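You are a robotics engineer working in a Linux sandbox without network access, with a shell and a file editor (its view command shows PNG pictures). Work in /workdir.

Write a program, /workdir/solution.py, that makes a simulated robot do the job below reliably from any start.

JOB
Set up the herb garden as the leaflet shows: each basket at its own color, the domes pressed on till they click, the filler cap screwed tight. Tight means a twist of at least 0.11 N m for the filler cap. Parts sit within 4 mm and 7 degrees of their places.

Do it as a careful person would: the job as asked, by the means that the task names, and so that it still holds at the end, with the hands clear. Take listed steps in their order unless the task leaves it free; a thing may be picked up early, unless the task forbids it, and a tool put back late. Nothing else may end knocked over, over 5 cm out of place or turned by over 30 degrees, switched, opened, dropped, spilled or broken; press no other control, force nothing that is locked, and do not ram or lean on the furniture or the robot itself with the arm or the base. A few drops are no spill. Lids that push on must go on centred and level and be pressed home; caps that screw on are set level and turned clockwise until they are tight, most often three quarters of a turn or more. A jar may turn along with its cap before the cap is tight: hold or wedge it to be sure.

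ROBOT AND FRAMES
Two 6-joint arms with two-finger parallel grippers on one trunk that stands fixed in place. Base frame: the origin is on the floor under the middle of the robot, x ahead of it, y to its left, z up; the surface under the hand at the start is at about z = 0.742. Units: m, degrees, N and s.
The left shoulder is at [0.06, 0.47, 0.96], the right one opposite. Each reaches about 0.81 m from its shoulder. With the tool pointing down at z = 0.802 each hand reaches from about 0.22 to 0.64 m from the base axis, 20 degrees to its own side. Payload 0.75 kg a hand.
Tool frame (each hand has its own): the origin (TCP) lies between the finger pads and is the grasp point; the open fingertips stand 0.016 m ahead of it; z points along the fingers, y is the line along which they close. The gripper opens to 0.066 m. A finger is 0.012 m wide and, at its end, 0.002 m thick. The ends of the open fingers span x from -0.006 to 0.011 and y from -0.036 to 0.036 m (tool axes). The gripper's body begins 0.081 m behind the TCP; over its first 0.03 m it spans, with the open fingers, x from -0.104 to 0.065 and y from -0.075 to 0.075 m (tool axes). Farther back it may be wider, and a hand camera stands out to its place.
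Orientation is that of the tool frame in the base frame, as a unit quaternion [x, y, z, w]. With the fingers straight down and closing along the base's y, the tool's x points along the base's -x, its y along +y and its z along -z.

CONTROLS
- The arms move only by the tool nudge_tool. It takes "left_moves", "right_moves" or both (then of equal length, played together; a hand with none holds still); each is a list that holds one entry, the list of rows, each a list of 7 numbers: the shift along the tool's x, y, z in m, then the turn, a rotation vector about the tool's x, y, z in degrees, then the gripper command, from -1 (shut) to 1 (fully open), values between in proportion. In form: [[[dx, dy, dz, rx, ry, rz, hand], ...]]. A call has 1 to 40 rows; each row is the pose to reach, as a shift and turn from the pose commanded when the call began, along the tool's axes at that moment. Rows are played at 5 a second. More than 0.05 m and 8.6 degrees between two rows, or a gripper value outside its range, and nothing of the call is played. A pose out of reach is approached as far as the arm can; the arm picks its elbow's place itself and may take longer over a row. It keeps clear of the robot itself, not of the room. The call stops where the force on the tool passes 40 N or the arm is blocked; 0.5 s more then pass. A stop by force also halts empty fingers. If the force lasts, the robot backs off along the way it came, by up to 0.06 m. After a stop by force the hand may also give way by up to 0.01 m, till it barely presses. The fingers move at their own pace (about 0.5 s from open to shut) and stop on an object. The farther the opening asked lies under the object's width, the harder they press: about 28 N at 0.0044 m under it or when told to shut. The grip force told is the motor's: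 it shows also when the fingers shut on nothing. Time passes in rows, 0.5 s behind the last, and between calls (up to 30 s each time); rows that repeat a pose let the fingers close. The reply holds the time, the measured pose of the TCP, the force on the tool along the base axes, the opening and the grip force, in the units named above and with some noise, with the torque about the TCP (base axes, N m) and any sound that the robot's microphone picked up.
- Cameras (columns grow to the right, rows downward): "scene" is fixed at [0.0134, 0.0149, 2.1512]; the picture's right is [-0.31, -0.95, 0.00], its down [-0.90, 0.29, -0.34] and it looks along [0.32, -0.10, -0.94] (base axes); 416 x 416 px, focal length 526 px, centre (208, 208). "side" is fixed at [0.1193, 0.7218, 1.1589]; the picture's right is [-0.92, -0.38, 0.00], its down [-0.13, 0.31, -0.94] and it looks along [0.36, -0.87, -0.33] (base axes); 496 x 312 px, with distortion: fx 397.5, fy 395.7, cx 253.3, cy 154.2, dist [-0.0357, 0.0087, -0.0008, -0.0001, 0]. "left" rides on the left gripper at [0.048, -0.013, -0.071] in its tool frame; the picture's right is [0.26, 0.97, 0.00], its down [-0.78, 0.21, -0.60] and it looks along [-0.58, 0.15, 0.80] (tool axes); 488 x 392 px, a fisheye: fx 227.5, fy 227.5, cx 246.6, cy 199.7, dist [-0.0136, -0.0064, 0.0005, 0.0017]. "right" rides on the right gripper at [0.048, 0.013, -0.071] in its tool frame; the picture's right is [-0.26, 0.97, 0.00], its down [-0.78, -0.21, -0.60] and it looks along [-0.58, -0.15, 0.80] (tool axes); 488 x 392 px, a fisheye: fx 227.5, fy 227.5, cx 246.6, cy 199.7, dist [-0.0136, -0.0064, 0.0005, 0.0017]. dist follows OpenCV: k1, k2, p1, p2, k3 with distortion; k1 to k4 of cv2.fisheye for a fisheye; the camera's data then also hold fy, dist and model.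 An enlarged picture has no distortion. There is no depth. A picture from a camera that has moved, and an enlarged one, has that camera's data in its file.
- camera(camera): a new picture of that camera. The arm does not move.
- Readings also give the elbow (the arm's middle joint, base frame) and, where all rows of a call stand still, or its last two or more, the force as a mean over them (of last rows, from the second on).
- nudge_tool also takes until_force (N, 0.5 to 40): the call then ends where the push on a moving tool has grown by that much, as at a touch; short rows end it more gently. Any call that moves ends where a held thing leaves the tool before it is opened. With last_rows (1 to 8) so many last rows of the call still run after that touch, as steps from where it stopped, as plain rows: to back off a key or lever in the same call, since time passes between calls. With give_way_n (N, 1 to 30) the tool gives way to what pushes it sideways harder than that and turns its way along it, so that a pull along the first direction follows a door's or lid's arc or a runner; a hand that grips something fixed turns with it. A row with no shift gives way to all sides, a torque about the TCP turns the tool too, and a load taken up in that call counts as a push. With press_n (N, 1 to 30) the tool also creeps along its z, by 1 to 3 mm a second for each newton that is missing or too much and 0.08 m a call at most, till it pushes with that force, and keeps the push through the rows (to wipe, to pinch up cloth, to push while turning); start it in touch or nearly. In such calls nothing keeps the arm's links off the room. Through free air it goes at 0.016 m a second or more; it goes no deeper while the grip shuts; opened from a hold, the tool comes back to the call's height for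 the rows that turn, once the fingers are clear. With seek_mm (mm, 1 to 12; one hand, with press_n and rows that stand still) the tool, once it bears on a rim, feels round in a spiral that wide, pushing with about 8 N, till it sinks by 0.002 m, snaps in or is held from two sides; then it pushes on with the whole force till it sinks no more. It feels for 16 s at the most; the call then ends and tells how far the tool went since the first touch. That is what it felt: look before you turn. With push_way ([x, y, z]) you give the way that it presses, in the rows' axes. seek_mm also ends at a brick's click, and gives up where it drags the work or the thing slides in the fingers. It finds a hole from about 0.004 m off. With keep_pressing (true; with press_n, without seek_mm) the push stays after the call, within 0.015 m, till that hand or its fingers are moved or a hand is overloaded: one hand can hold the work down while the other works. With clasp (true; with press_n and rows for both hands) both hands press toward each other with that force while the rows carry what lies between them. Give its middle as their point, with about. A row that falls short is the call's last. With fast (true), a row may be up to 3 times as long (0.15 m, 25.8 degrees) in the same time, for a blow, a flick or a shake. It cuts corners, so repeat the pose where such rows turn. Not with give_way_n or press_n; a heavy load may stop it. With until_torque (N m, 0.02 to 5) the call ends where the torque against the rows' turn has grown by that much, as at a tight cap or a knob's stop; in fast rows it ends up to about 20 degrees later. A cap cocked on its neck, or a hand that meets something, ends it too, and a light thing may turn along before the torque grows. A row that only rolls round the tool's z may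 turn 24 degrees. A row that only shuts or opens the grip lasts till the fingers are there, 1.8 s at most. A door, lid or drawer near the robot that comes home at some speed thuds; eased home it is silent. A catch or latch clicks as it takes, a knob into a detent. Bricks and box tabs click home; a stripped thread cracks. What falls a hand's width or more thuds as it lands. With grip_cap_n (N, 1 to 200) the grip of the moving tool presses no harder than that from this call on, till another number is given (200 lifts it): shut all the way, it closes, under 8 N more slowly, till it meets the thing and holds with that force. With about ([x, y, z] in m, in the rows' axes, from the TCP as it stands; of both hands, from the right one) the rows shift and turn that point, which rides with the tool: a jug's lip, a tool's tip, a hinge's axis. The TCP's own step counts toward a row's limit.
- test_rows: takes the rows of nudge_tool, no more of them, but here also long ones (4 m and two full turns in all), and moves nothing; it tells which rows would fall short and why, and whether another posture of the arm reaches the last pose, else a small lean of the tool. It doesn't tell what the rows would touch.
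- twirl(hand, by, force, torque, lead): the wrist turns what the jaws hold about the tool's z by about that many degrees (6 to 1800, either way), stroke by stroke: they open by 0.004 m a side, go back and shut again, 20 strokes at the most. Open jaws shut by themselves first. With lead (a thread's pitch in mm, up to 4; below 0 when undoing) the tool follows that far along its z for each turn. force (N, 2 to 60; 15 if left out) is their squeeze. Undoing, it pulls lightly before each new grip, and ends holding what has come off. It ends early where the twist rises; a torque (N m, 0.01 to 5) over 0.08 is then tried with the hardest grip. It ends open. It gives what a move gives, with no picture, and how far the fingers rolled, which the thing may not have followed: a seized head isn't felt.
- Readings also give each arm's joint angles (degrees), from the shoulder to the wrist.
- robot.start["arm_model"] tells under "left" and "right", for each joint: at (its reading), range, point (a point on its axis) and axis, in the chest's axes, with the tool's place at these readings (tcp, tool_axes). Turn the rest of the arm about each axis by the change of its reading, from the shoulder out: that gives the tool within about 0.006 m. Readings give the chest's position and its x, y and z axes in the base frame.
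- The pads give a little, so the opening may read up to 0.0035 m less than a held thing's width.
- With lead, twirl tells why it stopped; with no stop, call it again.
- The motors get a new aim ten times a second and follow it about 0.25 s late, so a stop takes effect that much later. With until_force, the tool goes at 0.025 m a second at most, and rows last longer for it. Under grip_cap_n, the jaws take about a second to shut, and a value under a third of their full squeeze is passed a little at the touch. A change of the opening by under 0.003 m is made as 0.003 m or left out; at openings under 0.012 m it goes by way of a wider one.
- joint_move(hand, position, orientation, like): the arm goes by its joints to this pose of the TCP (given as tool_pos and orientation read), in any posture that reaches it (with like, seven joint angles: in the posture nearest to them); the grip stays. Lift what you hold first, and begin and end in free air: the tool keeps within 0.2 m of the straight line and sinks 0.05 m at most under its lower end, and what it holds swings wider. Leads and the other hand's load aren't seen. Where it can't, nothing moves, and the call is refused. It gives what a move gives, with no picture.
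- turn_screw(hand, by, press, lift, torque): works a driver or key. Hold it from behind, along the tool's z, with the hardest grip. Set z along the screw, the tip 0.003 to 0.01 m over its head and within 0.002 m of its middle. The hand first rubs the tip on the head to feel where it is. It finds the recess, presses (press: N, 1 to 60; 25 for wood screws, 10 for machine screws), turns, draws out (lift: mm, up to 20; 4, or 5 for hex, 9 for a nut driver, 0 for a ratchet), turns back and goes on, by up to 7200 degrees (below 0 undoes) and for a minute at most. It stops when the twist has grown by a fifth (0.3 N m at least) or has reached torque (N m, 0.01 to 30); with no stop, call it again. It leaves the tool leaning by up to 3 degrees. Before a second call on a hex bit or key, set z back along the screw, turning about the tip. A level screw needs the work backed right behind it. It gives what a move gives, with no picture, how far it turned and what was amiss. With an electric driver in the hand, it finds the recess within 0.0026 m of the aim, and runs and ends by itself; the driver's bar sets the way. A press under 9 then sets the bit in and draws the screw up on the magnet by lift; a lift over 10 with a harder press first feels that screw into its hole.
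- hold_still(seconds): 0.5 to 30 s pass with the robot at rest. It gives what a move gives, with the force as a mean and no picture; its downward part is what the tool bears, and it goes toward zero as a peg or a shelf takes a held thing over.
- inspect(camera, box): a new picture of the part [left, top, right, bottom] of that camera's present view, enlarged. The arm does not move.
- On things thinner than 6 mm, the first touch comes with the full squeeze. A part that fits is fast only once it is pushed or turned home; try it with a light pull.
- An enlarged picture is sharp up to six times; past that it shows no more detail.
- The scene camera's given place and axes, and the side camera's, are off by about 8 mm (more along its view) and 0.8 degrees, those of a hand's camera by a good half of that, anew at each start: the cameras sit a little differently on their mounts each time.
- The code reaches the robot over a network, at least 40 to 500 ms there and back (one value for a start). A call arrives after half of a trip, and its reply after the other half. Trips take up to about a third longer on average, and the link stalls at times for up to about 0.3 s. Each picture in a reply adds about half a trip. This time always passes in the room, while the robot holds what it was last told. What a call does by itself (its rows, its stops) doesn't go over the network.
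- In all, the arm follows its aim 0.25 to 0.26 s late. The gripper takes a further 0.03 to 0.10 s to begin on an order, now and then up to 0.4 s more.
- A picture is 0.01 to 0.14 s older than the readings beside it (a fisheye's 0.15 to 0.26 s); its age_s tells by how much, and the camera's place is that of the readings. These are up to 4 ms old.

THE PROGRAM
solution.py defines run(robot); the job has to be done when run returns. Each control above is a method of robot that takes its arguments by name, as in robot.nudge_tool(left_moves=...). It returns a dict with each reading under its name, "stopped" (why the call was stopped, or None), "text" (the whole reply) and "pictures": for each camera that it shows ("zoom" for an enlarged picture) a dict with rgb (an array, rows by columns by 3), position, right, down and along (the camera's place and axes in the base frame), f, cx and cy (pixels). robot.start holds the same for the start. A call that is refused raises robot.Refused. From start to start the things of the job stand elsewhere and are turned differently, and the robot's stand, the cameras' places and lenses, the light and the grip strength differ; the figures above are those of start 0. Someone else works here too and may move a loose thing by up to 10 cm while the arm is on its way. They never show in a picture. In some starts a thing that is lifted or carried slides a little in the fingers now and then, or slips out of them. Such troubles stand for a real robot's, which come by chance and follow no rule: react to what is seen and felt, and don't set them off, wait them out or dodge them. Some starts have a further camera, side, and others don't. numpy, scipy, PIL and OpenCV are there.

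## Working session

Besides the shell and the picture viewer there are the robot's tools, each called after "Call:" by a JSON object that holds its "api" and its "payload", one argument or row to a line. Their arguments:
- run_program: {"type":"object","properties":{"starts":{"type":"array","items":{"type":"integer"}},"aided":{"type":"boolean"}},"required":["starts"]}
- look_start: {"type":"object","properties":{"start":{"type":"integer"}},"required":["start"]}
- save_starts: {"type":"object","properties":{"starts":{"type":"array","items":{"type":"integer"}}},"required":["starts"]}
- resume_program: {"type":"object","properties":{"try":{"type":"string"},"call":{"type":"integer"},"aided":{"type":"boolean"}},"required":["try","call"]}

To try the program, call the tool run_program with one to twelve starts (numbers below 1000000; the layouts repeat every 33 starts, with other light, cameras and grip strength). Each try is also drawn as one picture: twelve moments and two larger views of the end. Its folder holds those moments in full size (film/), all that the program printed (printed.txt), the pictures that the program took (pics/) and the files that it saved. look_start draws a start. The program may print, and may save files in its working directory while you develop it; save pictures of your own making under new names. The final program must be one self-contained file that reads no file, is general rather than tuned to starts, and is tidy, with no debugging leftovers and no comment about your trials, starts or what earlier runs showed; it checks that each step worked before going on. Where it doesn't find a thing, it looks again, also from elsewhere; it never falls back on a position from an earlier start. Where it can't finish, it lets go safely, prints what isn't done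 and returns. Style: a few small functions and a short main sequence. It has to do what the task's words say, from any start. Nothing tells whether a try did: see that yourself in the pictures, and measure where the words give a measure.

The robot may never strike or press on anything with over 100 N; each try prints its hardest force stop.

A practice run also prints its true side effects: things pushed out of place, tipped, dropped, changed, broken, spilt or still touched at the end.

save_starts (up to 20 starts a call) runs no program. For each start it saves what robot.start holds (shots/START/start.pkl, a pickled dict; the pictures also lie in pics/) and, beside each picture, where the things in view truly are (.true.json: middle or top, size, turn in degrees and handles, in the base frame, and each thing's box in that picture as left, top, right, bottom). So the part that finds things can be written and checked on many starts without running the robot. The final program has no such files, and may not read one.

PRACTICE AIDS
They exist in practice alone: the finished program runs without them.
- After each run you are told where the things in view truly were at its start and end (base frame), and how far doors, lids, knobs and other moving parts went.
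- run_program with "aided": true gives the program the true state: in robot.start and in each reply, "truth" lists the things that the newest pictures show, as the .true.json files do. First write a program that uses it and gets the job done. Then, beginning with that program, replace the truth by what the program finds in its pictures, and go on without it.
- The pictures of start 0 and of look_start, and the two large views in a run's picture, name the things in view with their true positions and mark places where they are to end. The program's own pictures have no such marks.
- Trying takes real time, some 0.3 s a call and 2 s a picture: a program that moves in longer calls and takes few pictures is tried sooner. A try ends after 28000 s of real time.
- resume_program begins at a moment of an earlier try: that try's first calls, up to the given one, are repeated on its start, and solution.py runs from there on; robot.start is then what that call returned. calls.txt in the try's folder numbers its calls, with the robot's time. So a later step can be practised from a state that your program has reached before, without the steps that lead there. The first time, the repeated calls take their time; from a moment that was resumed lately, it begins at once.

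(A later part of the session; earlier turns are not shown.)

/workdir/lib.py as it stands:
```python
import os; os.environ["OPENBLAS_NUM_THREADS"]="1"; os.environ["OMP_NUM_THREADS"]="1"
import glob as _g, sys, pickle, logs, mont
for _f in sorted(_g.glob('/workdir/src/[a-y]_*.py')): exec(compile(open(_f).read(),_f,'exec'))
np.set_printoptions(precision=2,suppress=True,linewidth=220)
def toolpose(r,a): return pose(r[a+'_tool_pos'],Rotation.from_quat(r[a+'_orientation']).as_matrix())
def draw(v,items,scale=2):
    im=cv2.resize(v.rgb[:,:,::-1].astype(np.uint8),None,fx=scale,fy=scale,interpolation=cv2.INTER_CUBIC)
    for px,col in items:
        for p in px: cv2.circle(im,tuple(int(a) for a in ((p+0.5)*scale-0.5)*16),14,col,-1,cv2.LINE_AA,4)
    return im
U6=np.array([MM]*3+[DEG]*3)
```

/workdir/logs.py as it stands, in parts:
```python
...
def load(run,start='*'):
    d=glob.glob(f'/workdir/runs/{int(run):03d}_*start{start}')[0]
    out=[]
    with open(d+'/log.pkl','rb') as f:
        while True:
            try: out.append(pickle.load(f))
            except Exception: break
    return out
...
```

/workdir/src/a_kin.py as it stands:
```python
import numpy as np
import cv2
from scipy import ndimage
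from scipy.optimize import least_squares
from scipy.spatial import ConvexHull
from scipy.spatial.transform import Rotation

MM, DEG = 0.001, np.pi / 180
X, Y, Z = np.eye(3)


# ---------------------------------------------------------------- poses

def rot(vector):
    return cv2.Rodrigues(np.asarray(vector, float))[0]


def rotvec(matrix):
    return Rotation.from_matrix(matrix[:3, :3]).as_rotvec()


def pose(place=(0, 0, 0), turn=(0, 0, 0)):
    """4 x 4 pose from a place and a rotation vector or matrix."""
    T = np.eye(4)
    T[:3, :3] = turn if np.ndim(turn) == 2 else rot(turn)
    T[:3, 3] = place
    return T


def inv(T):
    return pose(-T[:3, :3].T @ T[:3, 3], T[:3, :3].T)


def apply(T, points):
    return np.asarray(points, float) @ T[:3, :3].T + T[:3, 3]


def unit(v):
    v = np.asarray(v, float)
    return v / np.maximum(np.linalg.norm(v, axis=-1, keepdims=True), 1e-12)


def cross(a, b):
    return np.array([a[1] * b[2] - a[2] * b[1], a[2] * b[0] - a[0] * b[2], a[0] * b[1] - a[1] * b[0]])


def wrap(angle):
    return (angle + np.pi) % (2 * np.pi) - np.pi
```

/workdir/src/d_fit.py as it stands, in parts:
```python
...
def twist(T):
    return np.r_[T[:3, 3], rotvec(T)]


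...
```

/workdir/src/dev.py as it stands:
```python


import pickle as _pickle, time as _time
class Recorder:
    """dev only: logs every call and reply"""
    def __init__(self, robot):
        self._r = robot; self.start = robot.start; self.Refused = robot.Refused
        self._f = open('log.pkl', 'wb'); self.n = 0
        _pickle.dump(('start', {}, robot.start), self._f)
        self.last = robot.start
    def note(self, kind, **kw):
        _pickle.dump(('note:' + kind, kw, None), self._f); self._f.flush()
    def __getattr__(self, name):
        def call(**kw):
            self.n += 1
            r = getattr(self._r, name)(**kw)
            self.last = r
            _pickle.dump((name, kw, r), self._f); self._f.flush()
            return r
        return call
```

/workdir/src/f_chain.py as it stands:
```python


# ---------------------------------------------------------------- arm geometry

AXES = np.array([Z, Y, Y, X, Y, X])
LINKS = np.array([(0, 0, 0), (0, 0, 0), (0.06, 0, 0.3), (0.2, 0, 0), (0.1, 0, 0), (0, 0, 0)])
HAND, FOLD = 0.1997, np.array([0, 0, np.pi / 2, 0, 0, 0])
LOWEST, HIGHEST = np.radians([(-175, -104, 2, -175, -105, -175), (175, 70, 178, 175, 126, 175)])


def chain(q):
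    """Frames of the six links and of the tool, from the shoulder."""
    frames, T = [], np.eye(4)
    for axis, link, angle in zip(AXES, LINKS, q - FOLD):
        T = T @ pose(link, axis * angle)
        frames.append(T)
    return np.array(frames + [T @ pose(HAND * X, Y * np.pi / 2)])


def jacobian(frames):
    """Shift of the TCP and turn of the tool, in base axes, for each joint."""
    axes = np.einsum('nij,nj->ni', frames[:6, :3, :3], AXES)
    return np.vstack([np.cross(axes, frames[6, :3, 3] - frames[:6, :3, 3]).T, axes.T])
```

```bash
cd /workdir && cat >> src/f_chain.py <<'E'


def joints_for(T):
    """Joint angles for tool poses given from the shoulder; nan where they are out of reach."""
    wrist = T[..., :3, 3] - HAND * T[..., :3, 2]
    upper, lower, crank = np.linalg.norm(LINKS[2]), 0.3, np.arctan2(0.06, 0.3)
    span = np.linalg.norm(wrist, axis=-1)
    span = np.where((span < upper + lower) & (span > 0.05), span, np.nan)
    waist = np.arctan2(wrist[..., 1], wrist[..., 0])
    shoulder = np.arccos(wrist[..., 2] / span) - np.arccos((upper ** 2 + span ** 2 - lower ** 2) / (2 * upper * span))
    elbow = np.arccos((span ** 2 - upper ** 2 - lower ** 2) / (2 * upper * lower))
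    pitch = shoulder + elbow
    along = np.stack([np.sin(pitch) * np.cos(waist), np.sin(pitch) * np.sin(waist), np.cos(pitch)], -1)
    across = np.stack([-np.sin(waist), np.cos(waist), 0 * waist], -1)
    R = np.stack([along, across, np.cross(along, across)], -2) @ T[..., :3, :3]
    return np.stack([waist, shoulder - crank, elbow + crank, np.arctan2(R[..., 1, 2], -R[..., 2, 2]),
                     np.arccos(R[..., 0, 2].clip(-1, 1)), np.arctan2(R[..., 0, 1], -R[..., 0, 0])], -1)


def weight(frames):
    """Torque of the arm's own weight at each joint."""
    loads = np.einsum('nij,nj->ni', frames[:6], CENTRES) * MASSES[:, None]
    loads = np.cumsum(loads[::-1], 0)[::-1]
    moments = np.cross(loads[:, :3] - loads[:, 3:] * frames[:6, :3, 3], -9.81 * Z)
    return np.einsum('nij,nj,ni->n', frames[:6, :3, :3], AXES, moments)
E
python3 - <<'E'
s=open('/workdir/src/f_chain.py').read()
s=s.replace("\n\n\ndef chain(q)","""
MASSES = np.array([0, 0.79, 0.32, 0.41, 0.12, 0.65])
CENTRES = np.array([(0, 0, 0, 1), (0.02, 0, 0.2, 1), (0.105, 0, 0, 1), (0.05, 0, 0, 1), (0.046, 0, 0.01, 1),
                    (0.11, 0, 0.01, 1)])


def chain(q)""")
open('/workdir/src/f_chain.py','w').write(s)
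E
cat > exp3.py <<'E'

def tool(P,az,tilt,roll=0): return pose(P,rot(Z*az*DEG)@rot(Y*(180-tilt)*DEG)@rot(Z*roll*DEG))
class A0:
    def __init__(s,robot,name):
        s.r=robot; s.name=name; s.side=1 if name=='left' else -1; s.S=pose([0.06,0.47*s.side,0.96]); s.g=-1
        T=tool(np.array(robot.start[name+'_tool_pos'])+[0,0,0.02],0,0)
        s.r.joint_move(hand=s.name,position=T[:3,3].tolist(),orientation=Rotation.from_matrix(T[:3,:3]).as_quat().tolist()); s.c=s.ik(T)
    def ik(s,T): return joints_for(inv(s.S)@T)
    def go(s,q,kind='go',extra=1,n=None):
        n=n or int(np.abs(s.c-q).sum()/(5*DEG))+1
        Q=[s.c+(q-s.c)*k/n for k in range(1,n+1)]+[q]*extra
        for i in range(0,len(Q),40):
            C=inv(chain(s.c)[-1]); rows=[np.r_[twist(C@chain(u)[-1])/[1,1,1,DEG,DEG,DEG],s.g].tolist() for u in Q[i:i+40]]
            s.c=Q[i:i+40][-1]; s.r.note(kind,arm=s.name,c=s.c); r=s.r.nudge_tool(**{s.name+'_moves':[rows]})
            if r['stopped']: print('STOP',r['stopped'])
        return r
def run(robot):
    robot=Recorder(robot); tr={t['name']:t for t in robot.start['truth']}; z=tr['herb garden tank']['foot_top_z'][0]
    rng=np.random.default_rng(1)
    L,R=A0(robot,'left'),A0(robot,'right')
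    for a in (L,R): a.go(a.ik(tool((0.3,0.4*a.side,1.05),0,0)))
    for a in (L,R):
        for T in (tool((0.35,0.3*a.side,0.92),-30*a.side,0),tool((0.45,0.1*a.side,0.92),-40*a.side,0),tool((0.48,0.0,0.92),-20*a.side,40,150*a.side)):
            q=a.ik(T); a.go(q,'big'); robot.hold_still(seconds=0.5); robot.hold_still(seconds=3)
            for k in range(24):
                a.go(q+0.7*(a.c-q)+rng.normal(size=6)*DEG*rng.choice([.15,.4,1])*[1,1.3,1.3,1,1,1],'small',n=2)
                if k%6==5: robot.hold_still(seconds=2)
        a.go(a.ik(tool((0.3,0.4*a.side,1.05),0,0)))
    d=tr['herb garden deck']; D=pose(d['centre'],Z*d['yaw']*DEG)
    for xx,tilt,daz in ((-90,0,0),(60,35,0),(60,30,50)):
        P=apply(D,(xx*MM,0.025,0)); P[2]=z+0.0107; az=np.degrees(np.arctan2(P[1]-.47,P[0]-.06))+daz
        for h in (100,30,18,14,10,6,2,-2,-6,-10,-6,-2,2,6,10,18,100):
            L.go(L.ik(tool(P+Z*h*MM,az,tilt)@pose((-.004,0,-.016))),'press',n=None if h>=30 else 2)
E
cat src/a_kin.py src/f_chain.py exp3.py src/dev.py > solution.py; python3 -c "
exec(open('solution.py').read())
q=np.array([.3,.2,1.2,.4,1.1,-2]); print(joints_for(chain(q)[-1]),weight(chain(q)))
for s in (1,-1): print(joints_for(inv(pose([.06,.47*s,.96]))@tool((0.48,0.0,0.92),-20*s,40,150*s))/DEG,joints_for(inv(pose([.06,.47*s,.96]))@tool((0.48,0.0,0.92),-20*s,40,180*s))/DEG)"
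```

```text
[ 0.3  0.2  1.2  0.4  1.1 -2. ] [ 0.          6.17841566  3.97624727 -0.31360294  0.4147206  -0.04283742]
[-54.90802215  38.32279961  68.17117493  32.16740253  43.70296384
  97.42250244] [-54.90802215  38.32279961  68.17117493  32.16740253  43.70296384
 127.42250244]
[ 54.90802215  38.32279961  68.17117493 -32.16740253  43.70296384
 -97.42250244] [  54.90802215   38.32279961   68.17117493  -32.16740253   43.70296384
 -127.42250244]
```

Call:
{"api": "run_program", "payload": {
  "starts": [0,5],
  "aided": true
}}

```text
start 0: the program crashed; ended at 2 s after 2 calls; force stops 0; side effects: none; picture: runs/007_start0/film.png
truly, at the start (base frame, m): herb garden tank middle [0.5, -0.164, 0.775], turned -95.0 degrees; garden pump middle [0.311, -0.258, 0.765], turned -159.0 degrees; herb garden deck middle [0.38, 0.162, 0.758], turned -94.0 degrees; green pod basket middle [0.219, -0.346, 0.767], turned -82.0 degrees; peat sponge middle [0.336, -0.202, 0.77], turned -164.0 degrees; yellow pod basket middle [0.257, -0.078, 0.767], turned -111.0 degrees; peat sponge middle [0.32, -0.147, 0.77], turned -79.0 degrees; blue pod basket middle [0.312, -0.342, 0.767], turned 9.0 degrees; peat sponge middle [0.389, -0.341, 0.77], turned 112.0 degrees; purple pod basket middle [0.237, -0.226, 0.767], turned -102.0 degrees; peat sponge middle [0.281, -0.576, 0.77], turned 72.0 degrees; orange pod basket middle [0.264, -0.156, 0.767], turned -14.0 degrees; peat sponge middle [0.612, -0.411, 0.77], turned 19.0 degrees; lamp post middle [0.306, -0.472, 0.75], turned -102.0 degrees; grow lamp middle [0.494, -0.518, 0.758], turned 79.0 degrees; filler cap middle [0.371, -0.416, 0.751], turned 23.0 degrees
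truly, at the end (base frame, m): herb garden tank middle [0.5, -0.164, 0.775], turned -95.0 degrees; garden pump middle [0.311, -0.258, 0.765], turned -159.0 degrees; herb garden deck middle [0.38, 0.162, 0.758], turned -94.0 degrees; green pod basket middle [0.219, -0.346, 0.767], turned -82.0 degrees; peat sponge middle [0.336, -0.202, 0.77], turned -164.0 degrees; yellow pod basket middle [0.257, -0.078, 0.767], turned -111.0 degrees; peat sponge middle [0.32, -0.147, 0.77], turned -79.0 degrees; blue pod basket middle [0.312, -0.342, 0.767], turned 9.0 degrees; peat sponge middle [0.389, -0.341, 0.77], turned 112.0 degrees; purple pod basket middle [0.237, -0.226, 0.767], turned -102.0 degrees; peat sponge middle [0.281, -0.576, 0.77], turned 72.0 degrees; orange pod basket middle [0.264, -0.156, 0.767], turned -14.0 degrees; peat sponge middle [0.612, -0.411, 0.77], turned 19.0 degrees; lamp post middle [0.306, -0.472, 0.75], turned -102.0 degrees; grow lamp middle [0.494, -0.518, 0.758], turned 79.0 degrees; filler cap middle [0.371, -0.416, 0.751], turned 23.0 degrees
Traceback (most recent call last):
  File "solution.py", line 120, in run
    for a in (L,R): a.go(a.ik(tool((0.3,0.4*a.side,1.05),0,0)))
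                    ~~~~^^^^^^^^^^^^^^^^^^^^^^^^^^^^^^^^^^^^^^^
  File "solution.py", line 112, in go
    C=inv(chain(s.c)[-1]); rows=[np.r_[twist(C@chain(u)[-1])/[1,1,1,DEG,DEG,DEG],s.g].tolist() for u in Q[i:i+40]]
                                       ^^^^^
NameError: name 'twist' is not defined. Did you mean: 'list'?

start 5: the program crashed; ended at 2 s after 2 calls; force stops 0; side effects: none; picture: runs/007_start5/film.png
truly, at the start (base frame, m): herb garden tank middle [0.482, -0.025, 0.781], turned -92.0 degrees; garden pump middle [0.42, -0.248, 0.771], turned -100.0 degrees; herb garden deck middle [0.34, 0.243, 0.764], turned -96.0 degrees; green pod basket middle [0.282, -0.233, 0.773], turned 122.0 degrees; peat sponge middle [0.591, 0.085, 0.776], turned 74.0 degrees; yellow pod basket middle [0.303, 0.036, 0.773], turned -58.0 degrees; peat sponge middle [0.367, -0.088, 0.776], turned -117.0 degrees; blue pod basket middle [0.304, -0.349, 0.773], turned -86.0 degrees; peat sponge middle [0.365, -0.211, 0.776], turned -175.0 degrees; purple pod basket middle [0.35, -0.145, 0.773], turned -3.0 degrees; peat sponge middle [0.279, -0.163, 0.776], turned 167.0 degrees; orange pod basket middle [0.284, -0.055, 0.773], turned 21.0 degrees; peat sponge middle [0.507, -0.24, 0.776], turned 107.0 degrees; lamp post middle [0.305, -0.417, 0.756], turned -85.0 degrees; grow lamp middle [0.654, -0.35, 0.764], turned -128.0 degrees; filler cap middle [0.46, -0.312, 0.757], turned -150.0 degrees
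truly, at the end (base frame, m): herb garden tank middle [0.482, -0.025, 0.781], turned -92.0 degrees; garden pump middle [0.42, -0.248, 0.771], turned -100.0 degrees; herb garden deck middle [0.34, 0.243, 0.764], turned -96.0 degrees; green pod basket middle [0.282, -0.233, 0.773], turned 122.0 degrees; peat sponge middle [0.591, 0.085, 0.776], turned 74.0 degrees; yellow pod basket middle [0.303, 0.036, 0.773], turned -58.0 degrees; peat sponge middle [0.367, -0.088, 0.776], turned -117.0 degrees; blue pod basket middle [0.304, -0.349, 0.773], turned -86.0 degrees; peat sponge middle [0.365, -0.211, 0.776], turned -175.0 degrees; purple pod basket middle [0.35, -0.145, 0.773], turned -3.0 degrees; peat sponge middle [0.279, -0.163, 0.776], turned 167.0 degrees; orange pod basket middle [0.284, -0.055, 0.773], turned 21.0 degrees; peat sponge middle [0.507, -0.24, 0.776], turned 107.0 degrees; lamp post middle [0.305, -0.417, 0.756], turned -85.0 degrees; grow lamp middle [0.654, -0.35, 0.764], turned -128.0 degrees; filler cap middle [0.46, -0.312, 0.757], turned -150.0 degrees
Traceback (most recent call last):
  File "solution.py", line 120, in run
    for a in (L,R): a.go(a.ik(tool((0.3,0.4*a.side,1.05),0,0)))
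                    ~~~~^^^^^^^^^^^^^^^^^^^^^^^^^^^^^^^^^^^^^^^
  File "solution.py", line 112, in go
    C=inv(chain(s.c)[-1]); rows=[np.r_[twist(C@chain(u)[-1])/[1,1,1,DEG,DEG,DEG],s.g].tolist() for u in Q[i:i+40]]
                                       ^^^^^
NameError: name 'twist' is not defined. Did you mean: 'list'?
```

```bash
cd /workdir && cat src/a_kin.py src/d_fit.py src/f_chain.py exp3.py src/dev.py > solution.py; cd /tmp && python3 -c "
import pickle,json
exec(open('/workdir/solution.py').read())
class R:
    Refused=Exception; start=pickle.load(open('/workdir/shots/0/start.pkl','rb')); start['truth']=json.load(open(__import__('glob').glob('/workdir/shots/0/pics/*scene*.true.json')[0]))['things']
    def __getattr__(s,n): return lambda **k:{'stopped':None}
run(R()); print('ok')"
```

```text
ok
```

Call:
{"api": "run_program", "payload": {
  "starts": [0,5],
  "aided": true
}}

```text
start 0: the program ran to its end; ended at 459 s after 247 calls; force stops 0; side effects: none; picture: runs/008_start0/film.png
truly, at the start (base frame, m): herb garden tank middle [0.5, -0.164, 0.775], turned -95.0 degrees; garden pump middle [0.311, -0.258, 0.765], turned -159.0 degrees; herb garden deck middle [0.38, 0.162, 0.758], turned -94.0 degrees; green pod basket middle [0.219, -0.346, 0.767], turned -82.0 degrees; peat sponge middle [0.336, -0.202, 0.77], turned -164.0 degrees; yellow pod basket middle [0.257, -0.078, 0.767], turned -111.0 degrees; peat sponge middle [0.32, -0.147, 0.77], turned -79.0 degrees; blue pod basket middle [0.312, -0.342, 0.767], turned 9.0 degrees; peat sponge middle [0.389, -0.341, 0.77], turned 112.0 degrees; purple pod basket middle [0.237, -0.226, 0.767], turned -102.0 degrees; peat sponge middle [0.281, -0.576, 0.77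], turned 72.0 degrees; orange pod basket middle [0.264, -0.156, 0.767], turned -14.0 degrees; peat sponge middle [0.612, -0.411, 0.77], turned 19.0 degrees; lamp post middle [0.306, -0.472, 0.75], turned -102.0 degrees; grow lamp middle [0.494, -0.518, 0.758], turned 79.0 degrees; filler cap middle [0.371, -0.416, 0.751], turned 23.0 degrees
truly, at the end (base frame, m): herb garden tank middle [0.5, -0.164, 0.775], turned -95.0 degrees; garden pump middle [0.311, -0.258, 0.765], turned -159.0 degrees; herb garden deck middle [0.384, 0.154, 0.758], turned -95.0 degrees; green pod basket middle [0.219, -0.346, 0.767], turned -82.0 degrees; peat sponge middle [0.336, -0.202, 0.77], turned -164.0 degrees; yellow pod basket middle [0.257, -0.078, 0.767], turned -111.0 degrees; peat sponge middle [0.32, -0.147, 0.77], turned -79.0 degrees; blue pod basket middle [0.312, -0.342, 0.767], turned 9.0 degrees; peat sponge middle [0.389, -0.341, 0.77], turned 112.0 degrees; purple pod basket middle [0.237, -0.226, 0.767], turned -102.0 degrees; peat sponge middle [0.281, -0.576, 0.77], turned 72.0 degrees; orange pod basket middle [0.264, -0.156, 0.767], turned -14.0 degrees; peat sponge middle [0.612, -0.411, 0.77], turned 19.0 degrees; lamp post middle [0.306, -0.472, 0.75], turned -102.0 degrees; grow lamp middle [0.494, -0.518, 0.758], turned 79.0 degrees; filler cap middle [0.371, -0.416, 0.751], turned 23.0 degrees

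start 5: the program crashed; ended at 423 s after 221 calls; force stops 1, the hardest at 40 N; side effects: none; picture: runs/008_start5/film.png
truly, at the start (base frame, m): herb garden tank middle [0.482, -0.025, 0.781], turned -92.0 degrees; garden pump middle [0.42, -0.248, 0.771], turned -100.0 degrees; herb garden deck middle [0.34, 0.243, 0.764], turned -96.0 degrees; green pod basket middle [0.282, -0.233, 0.773], turned 122.0 degrees; peat sponge middle [0.591, 0.085, 0.776], turned 74.0 degrees; yellow pod basket middle [0.303, 0.036, 0.773], turned -58.0 degrees; peat sponge middle [0.367, -0.088, 0.776], turned -117.0 degrees; blue pod basket middle [0.304, -0.349, 0.773], turned -86.0 degrees; peat sponge middle [0.365, -0.211, 0.776], turned -175.0 degrees; purple pod basket middle [0.35, -0.145, 0.773], turned -3.0 degrees; peat sponge middle [0.279, -0.163, 0.776], turned 167.0 degrees; orange pod basket middle [0.284, -0.055, 0.773], turned 21.0 degrees; peat sponge middle [0.507, -0.24, 0.776], turned 107.0 degrees; lamp post middle [0.305, -0.417, 0.756], turned -85.0 degrees; grow lamp middle [0.654, -0.35, 0.764], turned -128.0 degrees; filler cap middle [0.46, -0.312, 0.757], turned -150.0 degrees
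truly, at the end (base frame, m): herb garden tank middle [0.482, -0.025, 0.781], turned -92.0 degrees; garden pump middle [0.42, -0.248, 0.771], turned -100.0 degrees; herb garden deck middle [0.343, 0.244, 0.764], turned -96.0 degrees; green pod basket middle [0.282, -0.233, 0.773], turned 122.0 degrees; peat sponge middle [0.591, 0.085, 0.776], turned 74.0 degrees; yellow pod basket middle [0.303, 0.036, 0.773], turned -58.0 degrees; peat sponge middle [0.367, -0.088, 0.776], turned -117.0 degrees; blue pod basket middle [0.304, -0.349, 0.773], turned -86.0 degrees; peat sponge middle [0.365, -0.211, 0.776], turned -175.0 degrees; purple pod basket middle [0.35, -0.145, 0.773], turned -3.0 degrees; peat sponge middle [0.279, -0.163, 0.776], turned 167.0 degrees; orange pod basket middle [0.284, -0.055, 0.773], turned 21.0 degrees; peat sponge middle [0.507, -0.24, 0.776], turned 107.0 degrees; lamp post middle [0.305, -0.417, 0.756], turned -85.0 degrees; grow lamp middle [0.654, -0.35, 0.764], turned -128.0 degrees; filler cap middle [0.46, -0.312, 0.757], turned -150.0 degrees
STOP stopped in row 3 (left hand): the force on the tool passed its limit at 40 N (the readings are from after the stop); the commanded pose is now the measured one
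Traceback (most recent call last):
  File "solution.py", line 224, in run
    L.go(L.ik(tool(P+Z*h*MM,az,tilt)@pose((-.004,0,-.016))),'press',n=None if h>=30 else 2)
    ~~~~^^^^^^^^^^^^^^^^^^^^^^^^^^^^^^^^^^^^^^^^^^^^^^^^^^^^^^^^^^^^^^^^^^^^^^^^^^^^^^^^^^^
  File "solution.py", line 205, in go
    s.c=Q[i:i+40][-1]; s.r.note(kind,arm=s.name,c=s.c); r=s.r.nudge_tool(**{s.name+'_moves':[rows]})
                                                          ~~~~~~~~~~~~~~^^^^^^^^^^^^^^^^^^^^^^^^^^^^
  File "solution.py", line 240, in call
    r = getattr(self._r, name)(**kw)
Refused: row 1 steps farther than a row can; nothing moved
```

```bash
cd /workdir && cat > an3.py <<'E'
from lib import *
def joints(r,a):
    q=np.radians(r[a+'_joint angles'])[[0,1,3,4,5,6]]
    return q*([-1,1,1,-1,1,-1] if a=='left' else 1)
def data(st):
    D=[]; 
    for n,kw,r in logs.load(8,st)[3:]:
        if n.startswith('note'): kind=n[5:]; a=kw['arm']; c=kw['c']; continue
        S=pose((0.06,0.47 if a=='left' else -0.47,0.96))
        D.append(dict(kind=kind if n=='nudge_tool' else 'hold',a=a,c=c,q=joints_for(inv(S)@toolpose(r,a)),j=joints(r,a),F=np.r_[r[a+'_wrist_force'],r[a+'_torque']],t=r['t'],r=r))
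    return D
if __name__=='__main__':
  D=data(0)
  print(np.mean([d['q']-d['j'] for d in D],0)/DEG,np.std([d['q']-d['j'] for d in D],0)/DEG)
  for i in list(range(33,56)):
    d=D[i]; print('%5s %.1f'%(d['kind'],d['t']),'dc',(d['c']-D[i-1]['c'])/DEG,'dq',(d['q']-D[i-1]['q'])/DEG,'lag',(d['c']-d['q'])/DEG)
  for st in (0,5):
   for d in [d for d in data(st) if d['kind']=='press'][(0 if st==0 else 19):(34 if st==0 else 32)]:
    print('%.1f'%(chain(d['q'])[-1,2,3]/MM),(chain(d['c'])-chain(d['q']))[-1,:3,3]/MM,(d['c']-d['q'])/DEG,d['F'])
E
python3 an3.py
```

```text
[ 0.   -0.09  0.12 -2.88  0.04  2.88] [ 0.04  0.05  0.09 31.9   0.58 31.9 ]
  big 73.6 dc [-13.67  38.97 -57.34   1.28  21.34  -4.5 ] dq [-13.38  38.13 -57.28   1.03  21.22  -4.62] lag [-0.15 -0.44 -0.79  0.08 -0.11  0.22]
 hold 74.8 dc [0. 0. 0. 0. 0. 0.] dq [0. 0. 0. 0. 0. 0.] lag [-0.15 -0.44 -0.79  0.08 -0.11  0.22]
 hold 78.5 dc [0. 0. 0. 0. 0. 0.] dq [0. 0. 0. 0. 0. 0.] lag [-0.15 -0.44 -0.79  0.08 -0.11  0.22]
small 79.8 dc [-0.47  0.08 -1.11 -0.    0.36 -0.09] dq [-0.44  0.36 -1.5   0.02  0.52  0.17] lag [-0.18 -0.72 -0.4   0.07 -0.27 -0.05]
small 81.2 dc [ 0.18  0.11  0.46  0.3  -0.08 -0.06] dq [ 0.01 -0.04  0.23  0.3  -0.31  0.08] lag [-0.01 -0.56 -0.17  0.06 -0.04 -0.19]
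small 82.5 dc [ 0.04 -0.1   0.25 -0.1  -0.02 -0.62] dq [-0.03 -0.04  0.08 -0.   -0.05 -0.39] lag [ 0.06 -0.62 -0.   -0.04 -0.01 -0.42]
small 83.8 dc [-0.5  -1.55  0.95  1.26  0.41  0.39] dq [-0.07 -0.1   1.26  0.99  0.02 -0.03] lag [-0.37 -2.08 -0.32  0.23  0.38  0.  ]
small 85.1 dc [-0.15  1.93  0.29 -0.89 -0.52  0.15] dq [-0.27  0.62  0.06 -0.43  0.    0.14] lag [-0.25 -0.77 -0.09 -0.22 -0.14  0.02]
small 86.6 dc [ 0.34 -0.38  0.38  0.22 -1.13  0.09] dq [-0.05 -0.    0.49 -0.02 -1.    0.05] lag [ 0.14 -1.14 -0.2   0.01 -0.27  0.06]
 hold 89.3 dc [0. 0. 0. 0. 0. 0.] dq [ 0.01 -0.02  0.03  0.   -0.01  0.01] lag [ 0.13 -1.13 -0.23  0.01 -0.26  0.05]
small 90.6 dc [-0.07  0.19 -0.34 -0.15  0.13  0.32] dq [ 0.04  0.08 -0.12 -0.16 -0.17  0.42] lag [ 0.02 -1.02 -0.45  0.02  0.04 -0.06]
small 91.9 dc [-0.87  0.4  -1.14 -0.21 -1.01  1.82] dq [-0.74 -0.03 -1.1  -0.09 -0.66  1.49] lag [-0.11 -0.59 -0.49 -0.1  -0.31  0.27]
small 93.3 dc [ 0.07 -0.36  0.34 -0.38  0.46 -0.82] dq [ 0.03  0.04 -0.07 -0.7   0.48 -0.24] lag [-0.08 -0.99 -0.08  0.22 -0.34 -0.31]
small 94.6 dc [-0.74 -0.67 -0.29 -0.34  0.47 -0.64] dq [-0.72 -0.01 -0.36  0.05  0.52 -0.73] lag [-0.1  -1.64 -0.02 -0.18 -0.38 -0.23]
small 95.9 dc [ 0.96 -0.07 -0.01 -0.17  0.06 -0.66] dq [ 0.63  0.13 -0.38 -0.15  0.3  -0.84] lag [ 0.23 -1.84  0.35 -0.2  -0.62 -0.04]
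small 97.2 dc [-0.09 -0.27  0.25  0.31  0.1  -0.77] dq [-0.   -0.2   0.99  0.05 -0.63 -0.84] lag [ 0.14 -1.9  -0.38  0.06  0.11  0.03]
 hold 100.0 dc [0. 0. 0. 0. 0. 0.] dq [0. 0. 0. 0. 0. 0.] lag [ 0.14 -1.9  -0.38  0.06  0.11  0.03]
small 101.3 dc [ 0.46  0.25 -0.29  0.17  0.12  0.1 ] dq [ 0.41 -0.02 -0.27  0.21  0.39  0.13] lag [ 0.19 -1.63 -0.4   0.01 -0.16  0.  ]
small 102.6 dc [ 0.23  0.17 -0.24  0.27  0.1   0.01] dq [ 0.27  0.05 -0.07  0.    0.02  0.16] lag [ 0.15 -1.51 -0.56  0.28 -0.08 -0.15]
small 103.9 dc [ 0.44 -0.11  0.32 -0.22  0.14  0.34] dq [ 0.57  0.01  0.19 -0.09  0.    0.22] lag [ 0.02 -1.63 -0.44  0.15  0.06 -0.03]
small 105.2 dc [ 0.16  0.02 -0.12 -0.    0.19  0.1 ] dq [ 0.13  0.06 -0.14  0.    0.08  0.09] lag [ 0.05 -1.67 -0.42  0.15  0.16 -0.01]
small 106.6 dc [-0.85  0.91 -2.2  -1.04  0.1  -1.25] dq [-0.73  0.04 -1.67 -0.53  0.26 -1.14] lag [-0.08 -0.8  -0.96 -0.37  0.   -0.13]
small 107.9 dc [0.26 0.01 0.57 0.21 0.08 0.11] dq [ 0.02 -0.   -0.07 -0.06 -0.08  0.03] lag [ 0.16 -0.79 -0.31 -0.11  0.16 -0.04]
-95.2 [ 3.11 -4.59  3.9 ] [-0.32 -0.09 -0.72  0.03 -0.13 -0.08] [-5.    2.1   1.2   0.15  0.09 -0.01]
-163.4 [ 0.51 -2.09  2.1 ] [-0.24 -0.15 -0.25  0.08  0.18 -0.14] [ 0.5  -0.3   2.3   0.13  0.13 -0.04]
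-175.2 [ 1.21 -2.59  1.9 ] [-0.24 -0.02 -0.45  0.09  0.26 -0.15] [ 1.2   0.3   2.8   0.12  0.16 -0.05]
-179.6 [ 1.61 -2.79  2.3 ] [-0.2  -0.09 -0.44 -0.02  0.17 -0.03] [ 0.   -0.4   2.8   0.12  0.15 -0.01]
-183.4 [ 1.21 -2.59  2.1 ] [-0.21 -0.13 -0.32 -0.02  0.08 -0.04] [ 0.3  -0.1   2.6   0.12  0.14 -0.02]
-186.9 [ 1.51 -2.39  1.6 ] [-0.16 -0.04 -0.35 -0.02  0.03 -0.24] [ 1.3  -0.1   2.2   0.12  0.12 -0.03]
-189.8 [ 1.11 -2.49  0.5 ] [-0.24  0.13 -0.39  0.09  0.04 -0.4 ] [-1.2   1.2   6.1   0.15  0.13 -0.01]
-189.6 [ 0.21 -1.69 -3.7 ] [-0.18  0.64 -0.26 -0.   -0.38 -0.17] [-6.1   4.1  14.1  -0.01 -0.11  0.01]
-189.6 [-0.49 -1.39 -7.7 ] [-0.18  1.13 -0.15 -0.04 -0.87 -0.14] [-8.6   6.1  24.6   0.14  0.24  0.  ]
-189.6 [ -2.49  -0.19 -11.7 ] [-0.19  1.54  0.13 -0.02 -1.19 -0.17] [-9.6   6.8  29.1   0.17  0.25  0.03]
-189.7 [-2.49 -0.29 -7.6 ] [-0.22  0.93  0.21  0.02 -0.78 -0.23] [-6.5   4.6  19.2  -0.02 -0.08 -0.02]
-189.7 [-2.39 -0.29 -3.6 ] [-0.21  0.4   0.18  0.02 -0.22 -0.22] [-0.7   1.2  14.6  -0.04 -0.07  0.03]
-189.8 [-0.79 -0.69  0.5 ] [-0.14 -0.11  0.08 -0.    0.03 -0.13] [-0.2   0.    2.8  -0.07 -0.17 -0.03]
-189.9 [ 0.91 -1.49  4.6 ] [-0.13 -0.68  0.09  0.07  0.   -0.17] [ 0.8  -0.6  -0.1  -0.05 -0.15 -0.02]
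-189.9 [ 2.51 -2.49  8.6 ] [-0.1  -1.24  0.11 -0.02 -0.07 -0.07] [ 3.4  -2.3  -1.2  -0.06 -0.13 -0.04]
-185.5 [ 4.61 -3.59 12.2 ] [-0.1  -1.66 -0.05  0.04 -0.07 -0.12] [ 5.2  -1.9  -5.6  -0.04 -0.17 -0.02]
-106.6 [ 5.01 -4.49 15.3 ] [-0.09 -1.81 -0.5  -0.16 -0.12  0.01] [ 0.4  -0.4  -4.3  -0.05 -0.17  0.01]
-105.6 [ 1.15 -5.46 13.7 ] [-0.36 -1.33 -0.35  0.24 -0.11 -0.38] [ 5.9  -4.6  -2.7   0.08  0.12  0.05]
-168.4 [ 5.45 -4.36  6.5 ] [ 0.13 -0.2  -1.01 -0.17  0.26  0.28] [-2.3   3.8   1.9   0.15  0.11  0.  ]
-180.0 [ 6.95 -3.76  6.1 ] [ 0.32 -0.11 -1.12 -1.48  0.28  1.5 ] [-1.6   3.1   2.8   0.06  0.13  0.03]
-183.2 [ 5.65 -3.96  5.3 ] [ 0.15 -0.08 -0.94  2.37  0.07 -2.49] [-2.1   1.9   2.8   0.11  0.12 -0.01]
-187.3 [ 4.05 -4.36  5.4 ] [ 0.   -0.2  -0.64  0.23 -0.27 -0.24] [-2.1   3.2   3.4   0.09  0.11  0.04]
-188.1 [ 0.65 -2.36  2.2 ] [-0.14 -0.11 -0.27  7.55  0.05 -7.69] [ 1.7  -1.7   3.1   0.17  0.11 -0.06]
-195.3 [ 5.35 -4.56  5.4 ] [ 0.07 -0.1  -1.05 -5.02 -0.34  4.78] [-3.5   4.1   1.8  -0.05 -0.06 -0.07]
-196.4 [ 5.45 -1.16  2.5 ] [ 0.35  0.09 -0.71 -3.57 -0.11  3.45] [-3.6   3.3   7.6   0.15  0.06 -0.06]
-196.3 [ 2.45  1.04 -1.6 ] [   0.3     0.34   -0.4  -359.46   -0.29  359.43] [-4.4   5.5  11.2   0.13  0.07 -0.07]
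-196.7 [-0.95  2.74 -5.2 ] [ 0.13  0.53 -0.04 -0.24 -0.39  0.23] [-5.    5.6  15.5   0.11  0.03 -0.07]
-196.6 [ 0.15  3.54 -1.3 ] [   0.31   -0.08    0.   -358.91   -0.98  358.89] [-2.3   2.4   9.5  -0.16 -0.12  0.  ]
-196.4 [0.95 2.84 2.5 ] [ 0.28 -0.56  0.16 -1.53 -0.78  1.51] [ 2.8  -1.6   3.2  -0.13 -0.18 -0.04]
-196.3 [-2.65 -2.46  6.4 ] [-0.42 -1.01  0.29 -0.86 -0.47  0.87] [ 3.9  -3.6  -0.5  -0.06 -0.1  -0.02]
-195.9 [-1.25 -5.96 10.  ] [  -0.61   -1.2    -0.17  169.82   -0.28 -169.93] [ 3.5  -2.3  -3.   -0.14 -0.11  0.04]
-195.3 [ 3.35 -6.96 13.4 ] [-0.22 -1.31 -0.45 -8.35  0.06  8.45] [ 0.   -0.4  -1.9   0.02  0.04  0.04]
-191.3 [ 7.95 -7.26 17.4 ] [ 0.07 -1.56 -0.9   3.28  0.23 -3.32] [ 0.1   0.7  -5.1  -0.12 -0.07  0.01]
-108.8 [ 2.75 -6.96 16.9 ] [-0.35 -1.43 -0.99  0.36  0.62 -0.6 ] [ 3.   -2.4  -4.7  -0.08 -0.17 -0.04]
-141.0 [ -3.55   2.42 -14.9 ] [-0.32  2.25  0.22 -6.02  1.1  -8.65] [-1.5  -1.7   2.3   0.2  -0.07 -0.29]
-153.3 [ -4.05   1.32 -14.6 ] [-0.59  2.31  0.13 -6.17  1.22 -6.94] [-1.5  -0.8   1.8   0.26  0.02 -0.24]
-158.0 [ -3.85   0.72 -13.9 ] [-0.7   2.27  0.12 -6.73  1.41 -5.32] [ 0.2  -0.5   2.8   0.21  0.05 -0.17]
-161.0 [ -4.65   0.52 -14.9 ] [-0.78  2.42  0.09 -5.8   1.41 -5.81] [-0.1  -1.5   2.6   0.23  0.06 -0.1 ]
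-165.4 [ -4.25   0.42 -14.5 ] [-0.76  2.41  0.06 -5.51  1.51 -5.27] [ 0.2  -0.6   3.6   0.2   0.05 -0.08]
```

```bash
cd /workdir && cat > t.py <<'E'
from an3 import *
D=data(0)
for i in list(range(33,52)):
    d=D[i]; print('%5s'%(d['kind']),'dc',(d['c']-D[i-1]['c'])/DEG,'dj',(d['j']-D[i-1]['j'])/DEG,'q-j',(d['q']-d['j'])/DEG,(chain(d['q'])-chain(d['j']))[-1,:3,3]/MM,d['F'][:3])
print(D[40]['r']['text'])
D=data(5)
for i,d in enumerate(D):
    if d['r']['stopped']:
        for e in D[i-2:i+2]: print(e['kind'],e['c']/DEG,e['j']/DEG,e['F'],e['r']['left_tool_pos'])
E
python3 t.py
```

```text
  big dc [-13.67  38.97 -57.34   1.28  21.34  -4.5 ] dj [-13.3  38.2 -57.3   1.   21.2  -4.6] q-j [-0.04 -0.04  0.01  0.02  0.07 -0.11] [-0.41 -0.09  0.31] [-7.8  6.6 -0.6]
 hold dc [0. 0. 0. 0. 0. 0.] dj [0. 0. 0. 0. 0. 0.] q-j [-0.04 -0.04  0.01  0.02  0.07 -0.11] [-0.41 -0.09  0.31] [-7.7  6.8 -1.6]
 hold dc [0. 0. 0. 0. 0. 0.] dj [0. 0. 0. 0. 0. 0.] q-j [-0.04 -0.04  0.01  0.02  0.07 -0.11] [-0.41 -0.09  0.31] [-7.2  7.5 -0.9]
small dc [-0.47  0.08 -1.11 -0.    0.36 -0.09] dj [-0.5  0.4 -1.6  0.1  0.6  0.1] q-j [ 0.02 -0.08  0.11 -0.07 -0.01 -0.04] [-0.32  0.18  0.19] [-7.4  7.1 -0.4]
small dc [ 0.18  0.11  0.46  0.3  -0.08 -0.06] dj [ 0.   0.   0.2  0.3 -0.3  0. ] q-j [ 0.02 -0.13  0.14 -0.06 -0.01  0.05] [-0.31  0.3   0.44] [ 0.4 -0.7  1.2]
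small dc [ 0.04 -0.1   0.25 -0.1  -0.02 -0.62] dj [ 0.   0.   0.1 -0.1  0.  -0.2] q-j [-0.01 -0.16  0.13  0.04 -0.06 -0.14] [-0.08  0.17  0.85] [ 1.7 -0.7  2.2]
small dc [-0.5  -1.55  0.95  1.26  0.41  0.39] dj [ 0.  -0.1  1.2  1.   0.  -0.1] q-j [-0.07 -0.16  0.19  0.02 -0.04 -0.08] [-0.78 -0.09  0.53] [ 9.4 -9.1 -0.5]
small dc [-0.15  1.93  0.29 -0.89 -0.52  0.15] dj [-0.4  0.6  0.  -0.3  0.1  0.1] q-j [ 0.06 -0.14  0.25 -0.11 -0.13 -0.04] [-0.24  0.42  0.01] [-4.6  3.4  0.3]
small dc [ 0.34 -0.38  0.38  0.22 -1.13  0.09] dj [ 0.   0.   0.6 -0.2 -1.1  0.1] q-j [ 0.   -0.14  0.15  0.06 -0.04 -0.1 ] [-0.08  0.42  0.59] [ 5.2 -4.7  0.9]
 hold dc [0. 0. 0. 0. 0. 0.] dj [0. 0. 0. 0. 0. 0.] q-j [ 0.01 -0.16  0.18  0.06 -0.05 -0.09] [-0.08  0.52  0.59] [ 5.2 -4.2  2.7]
small dc [-0.07  0.19 -0.34 -0.15  0.13  0.32] dj [ 0.   0.  -0.1  0.  -0.2  0.4] q-j [ 0.05 -0.08  0.16 -0.09 -0.02 -0.06] [-0.28  0.5  -0.09] [ 1.6 -1.6  0.7]
small dc [-0.87  0.4  -1.14 -0.21 -1.01  1.82] dj [-0.7  0.  -1.2 -0.2 -0.6  1.4] q-j [ 0.01 -0.11  0.26  0.02 -0.08  0.02] [-0.39  0.6  -0.32] [-7.4  6.5 -0.4]
small dc [ 0.07 -0.36  0.34 -0.38  0.46 -0.82] dj [ 0.   0.1  0.  -0.6  0.5 -0.2] q-j [ 0.04 -0.17  0.19 -0.08 -0.1  -0.02] [-0.12  0.28  0.63] [-5.6  4.3 -1.8]
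small dc [-0.74 -0.67 -0.29 -0.34  0.47 -0.64] dj [-0.7 -0.1 -0.3 -0.1  0.5 -0.7] q-j [ 0.02 -0.08  0.13  0.07 -0.08 -0.04] [0.2  0.47 0.12] [-3.6  3.3 -1.9]
small dc [ 0.96 -0.07 -0.01 -0.17  0.06 -0.66] dj [ 0.7  0.1 -0.3 -0.1  0.2 -0.9] q-j [-0.05 -0.05  0.05  0.02  0.03  0.01] [-0.46 -0.1   0.2 ] [ 0.   0.1 -1.8]
small dc [-0.09 -0.27  0.25  0.31  0.1  -0.77] dj [ 0.  -0.2  1.   0.  -0.6 -0.7] q-j [-0.05 -0.05  0.04  0.07 -0.01 -0.13] [-0.24 -0.12  0.3 ] [ 8.1 -9.7 -0.2]
 hold dc [0. 0. 0. 0. 0. 0.] dj [0. 0. 0. 0. 0. 0.] q-j [-0.05 -0.05  0.04  0.07 -0.01 -0.13] [-0.24 -0.12  0.3 ] [ 9.5 -7.9 -0.7]
small dc [ 0.46  0.25 -0.29  0.17  0.12  0.1 ] dj [ 0.3  0.1 -0.5  0.3  0.5  0. ] q-j [ 0.06 -0.17  0.26 -0.02 -0.12  0.  ] [-0.03  0.71  0.25] [-1.1  1.  -2.2]
small dc [ 0.23  0.17 -0.24  0.27  0.1   0.01] dj [0.3 0.  0.  0.  0.1 0.1] q-j [ 0.03 -0.12  0.2  -0.02 -0.2   0.06] [0.15 0.16 0.14] [ 1.2 -0.8 -2.7]
t: 85.1
left_tool_pos: [0.4434, 0.1017, 0.9037]
left_orientation: [0.346, 0.938, 0.015, -0.017]
left_wrist_force: [-4.6, 3.4, 0.3]
left_torque: [0.0, -0.1, -0.03]
left_grip_width: 0.0
left_grasp_force: 19.4
left_joint angles: [44.2, 41.5, 0.0, 56.5, -0.9, 84.5, 3.7]
left_elbow: [0.235, 0.3, 1.1451]
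right_tool_pos: [0.3006, -0.3999, 1.0452]
right_orientation: [-0.001, 1.0, -0.003, -0.011]
right_wrist_force: [4.4, 2.0, 3.0]
right_torque: [-0.1, 0.16, -0.03]
right_grip_width: 0.0
right_grasp_force: 21.6
right_joint angles: [16.2, -19.6, 0.0, 113.0, 0.1, 87.9, 16.0]
right_elbow: [0.017, -0.4831, 1.2631]
left joints allow a turn about the tool's z of: [170.0, -170.0]
chest position: [-0.0002, 0.0001, 0.96]
chest axes: [[1.0, 0.0, 0.0], [0.0, 1.0, 0.0], [0.0, 0.0, 1.0]]
press [-24.03  22.53 121.14   0.    36.32  -0.  ] [-24.   22.2 121.2   0.2  36.7  -0.4] [-1.5   0.9  12.6   0.11  0.29  0.02] [0.3775, 0.3293, 0.7745]
press [-24.03  23.18 121.17   0.    35.65  -0.  ] [-24.   22.2 121.2   0.3  36.4  -0.4] [-6.4   2.6  25.1   0.11  0.34  0.02] [0.3784, 0.3291, 0.7747]
press [-24.03  23.83 121.19   0.    34.98  -0.  ] [-24.1  22.2 121.2   0.3  36.1  -0.4] [ 0.6  -0.2   0.5   0.03  0.18  0.06] [0.3792, 0.3278, 0.775]
press [-24.03  23.18 121.17   0.    35.65  -0.  ] [-24.1  22.1 121.2   0.3  36.4  -0.4] [ 1.   -1.1  -3.2  -0.12 -0.18  0.04] [0.3782, 0.3282, 0.7751]
```

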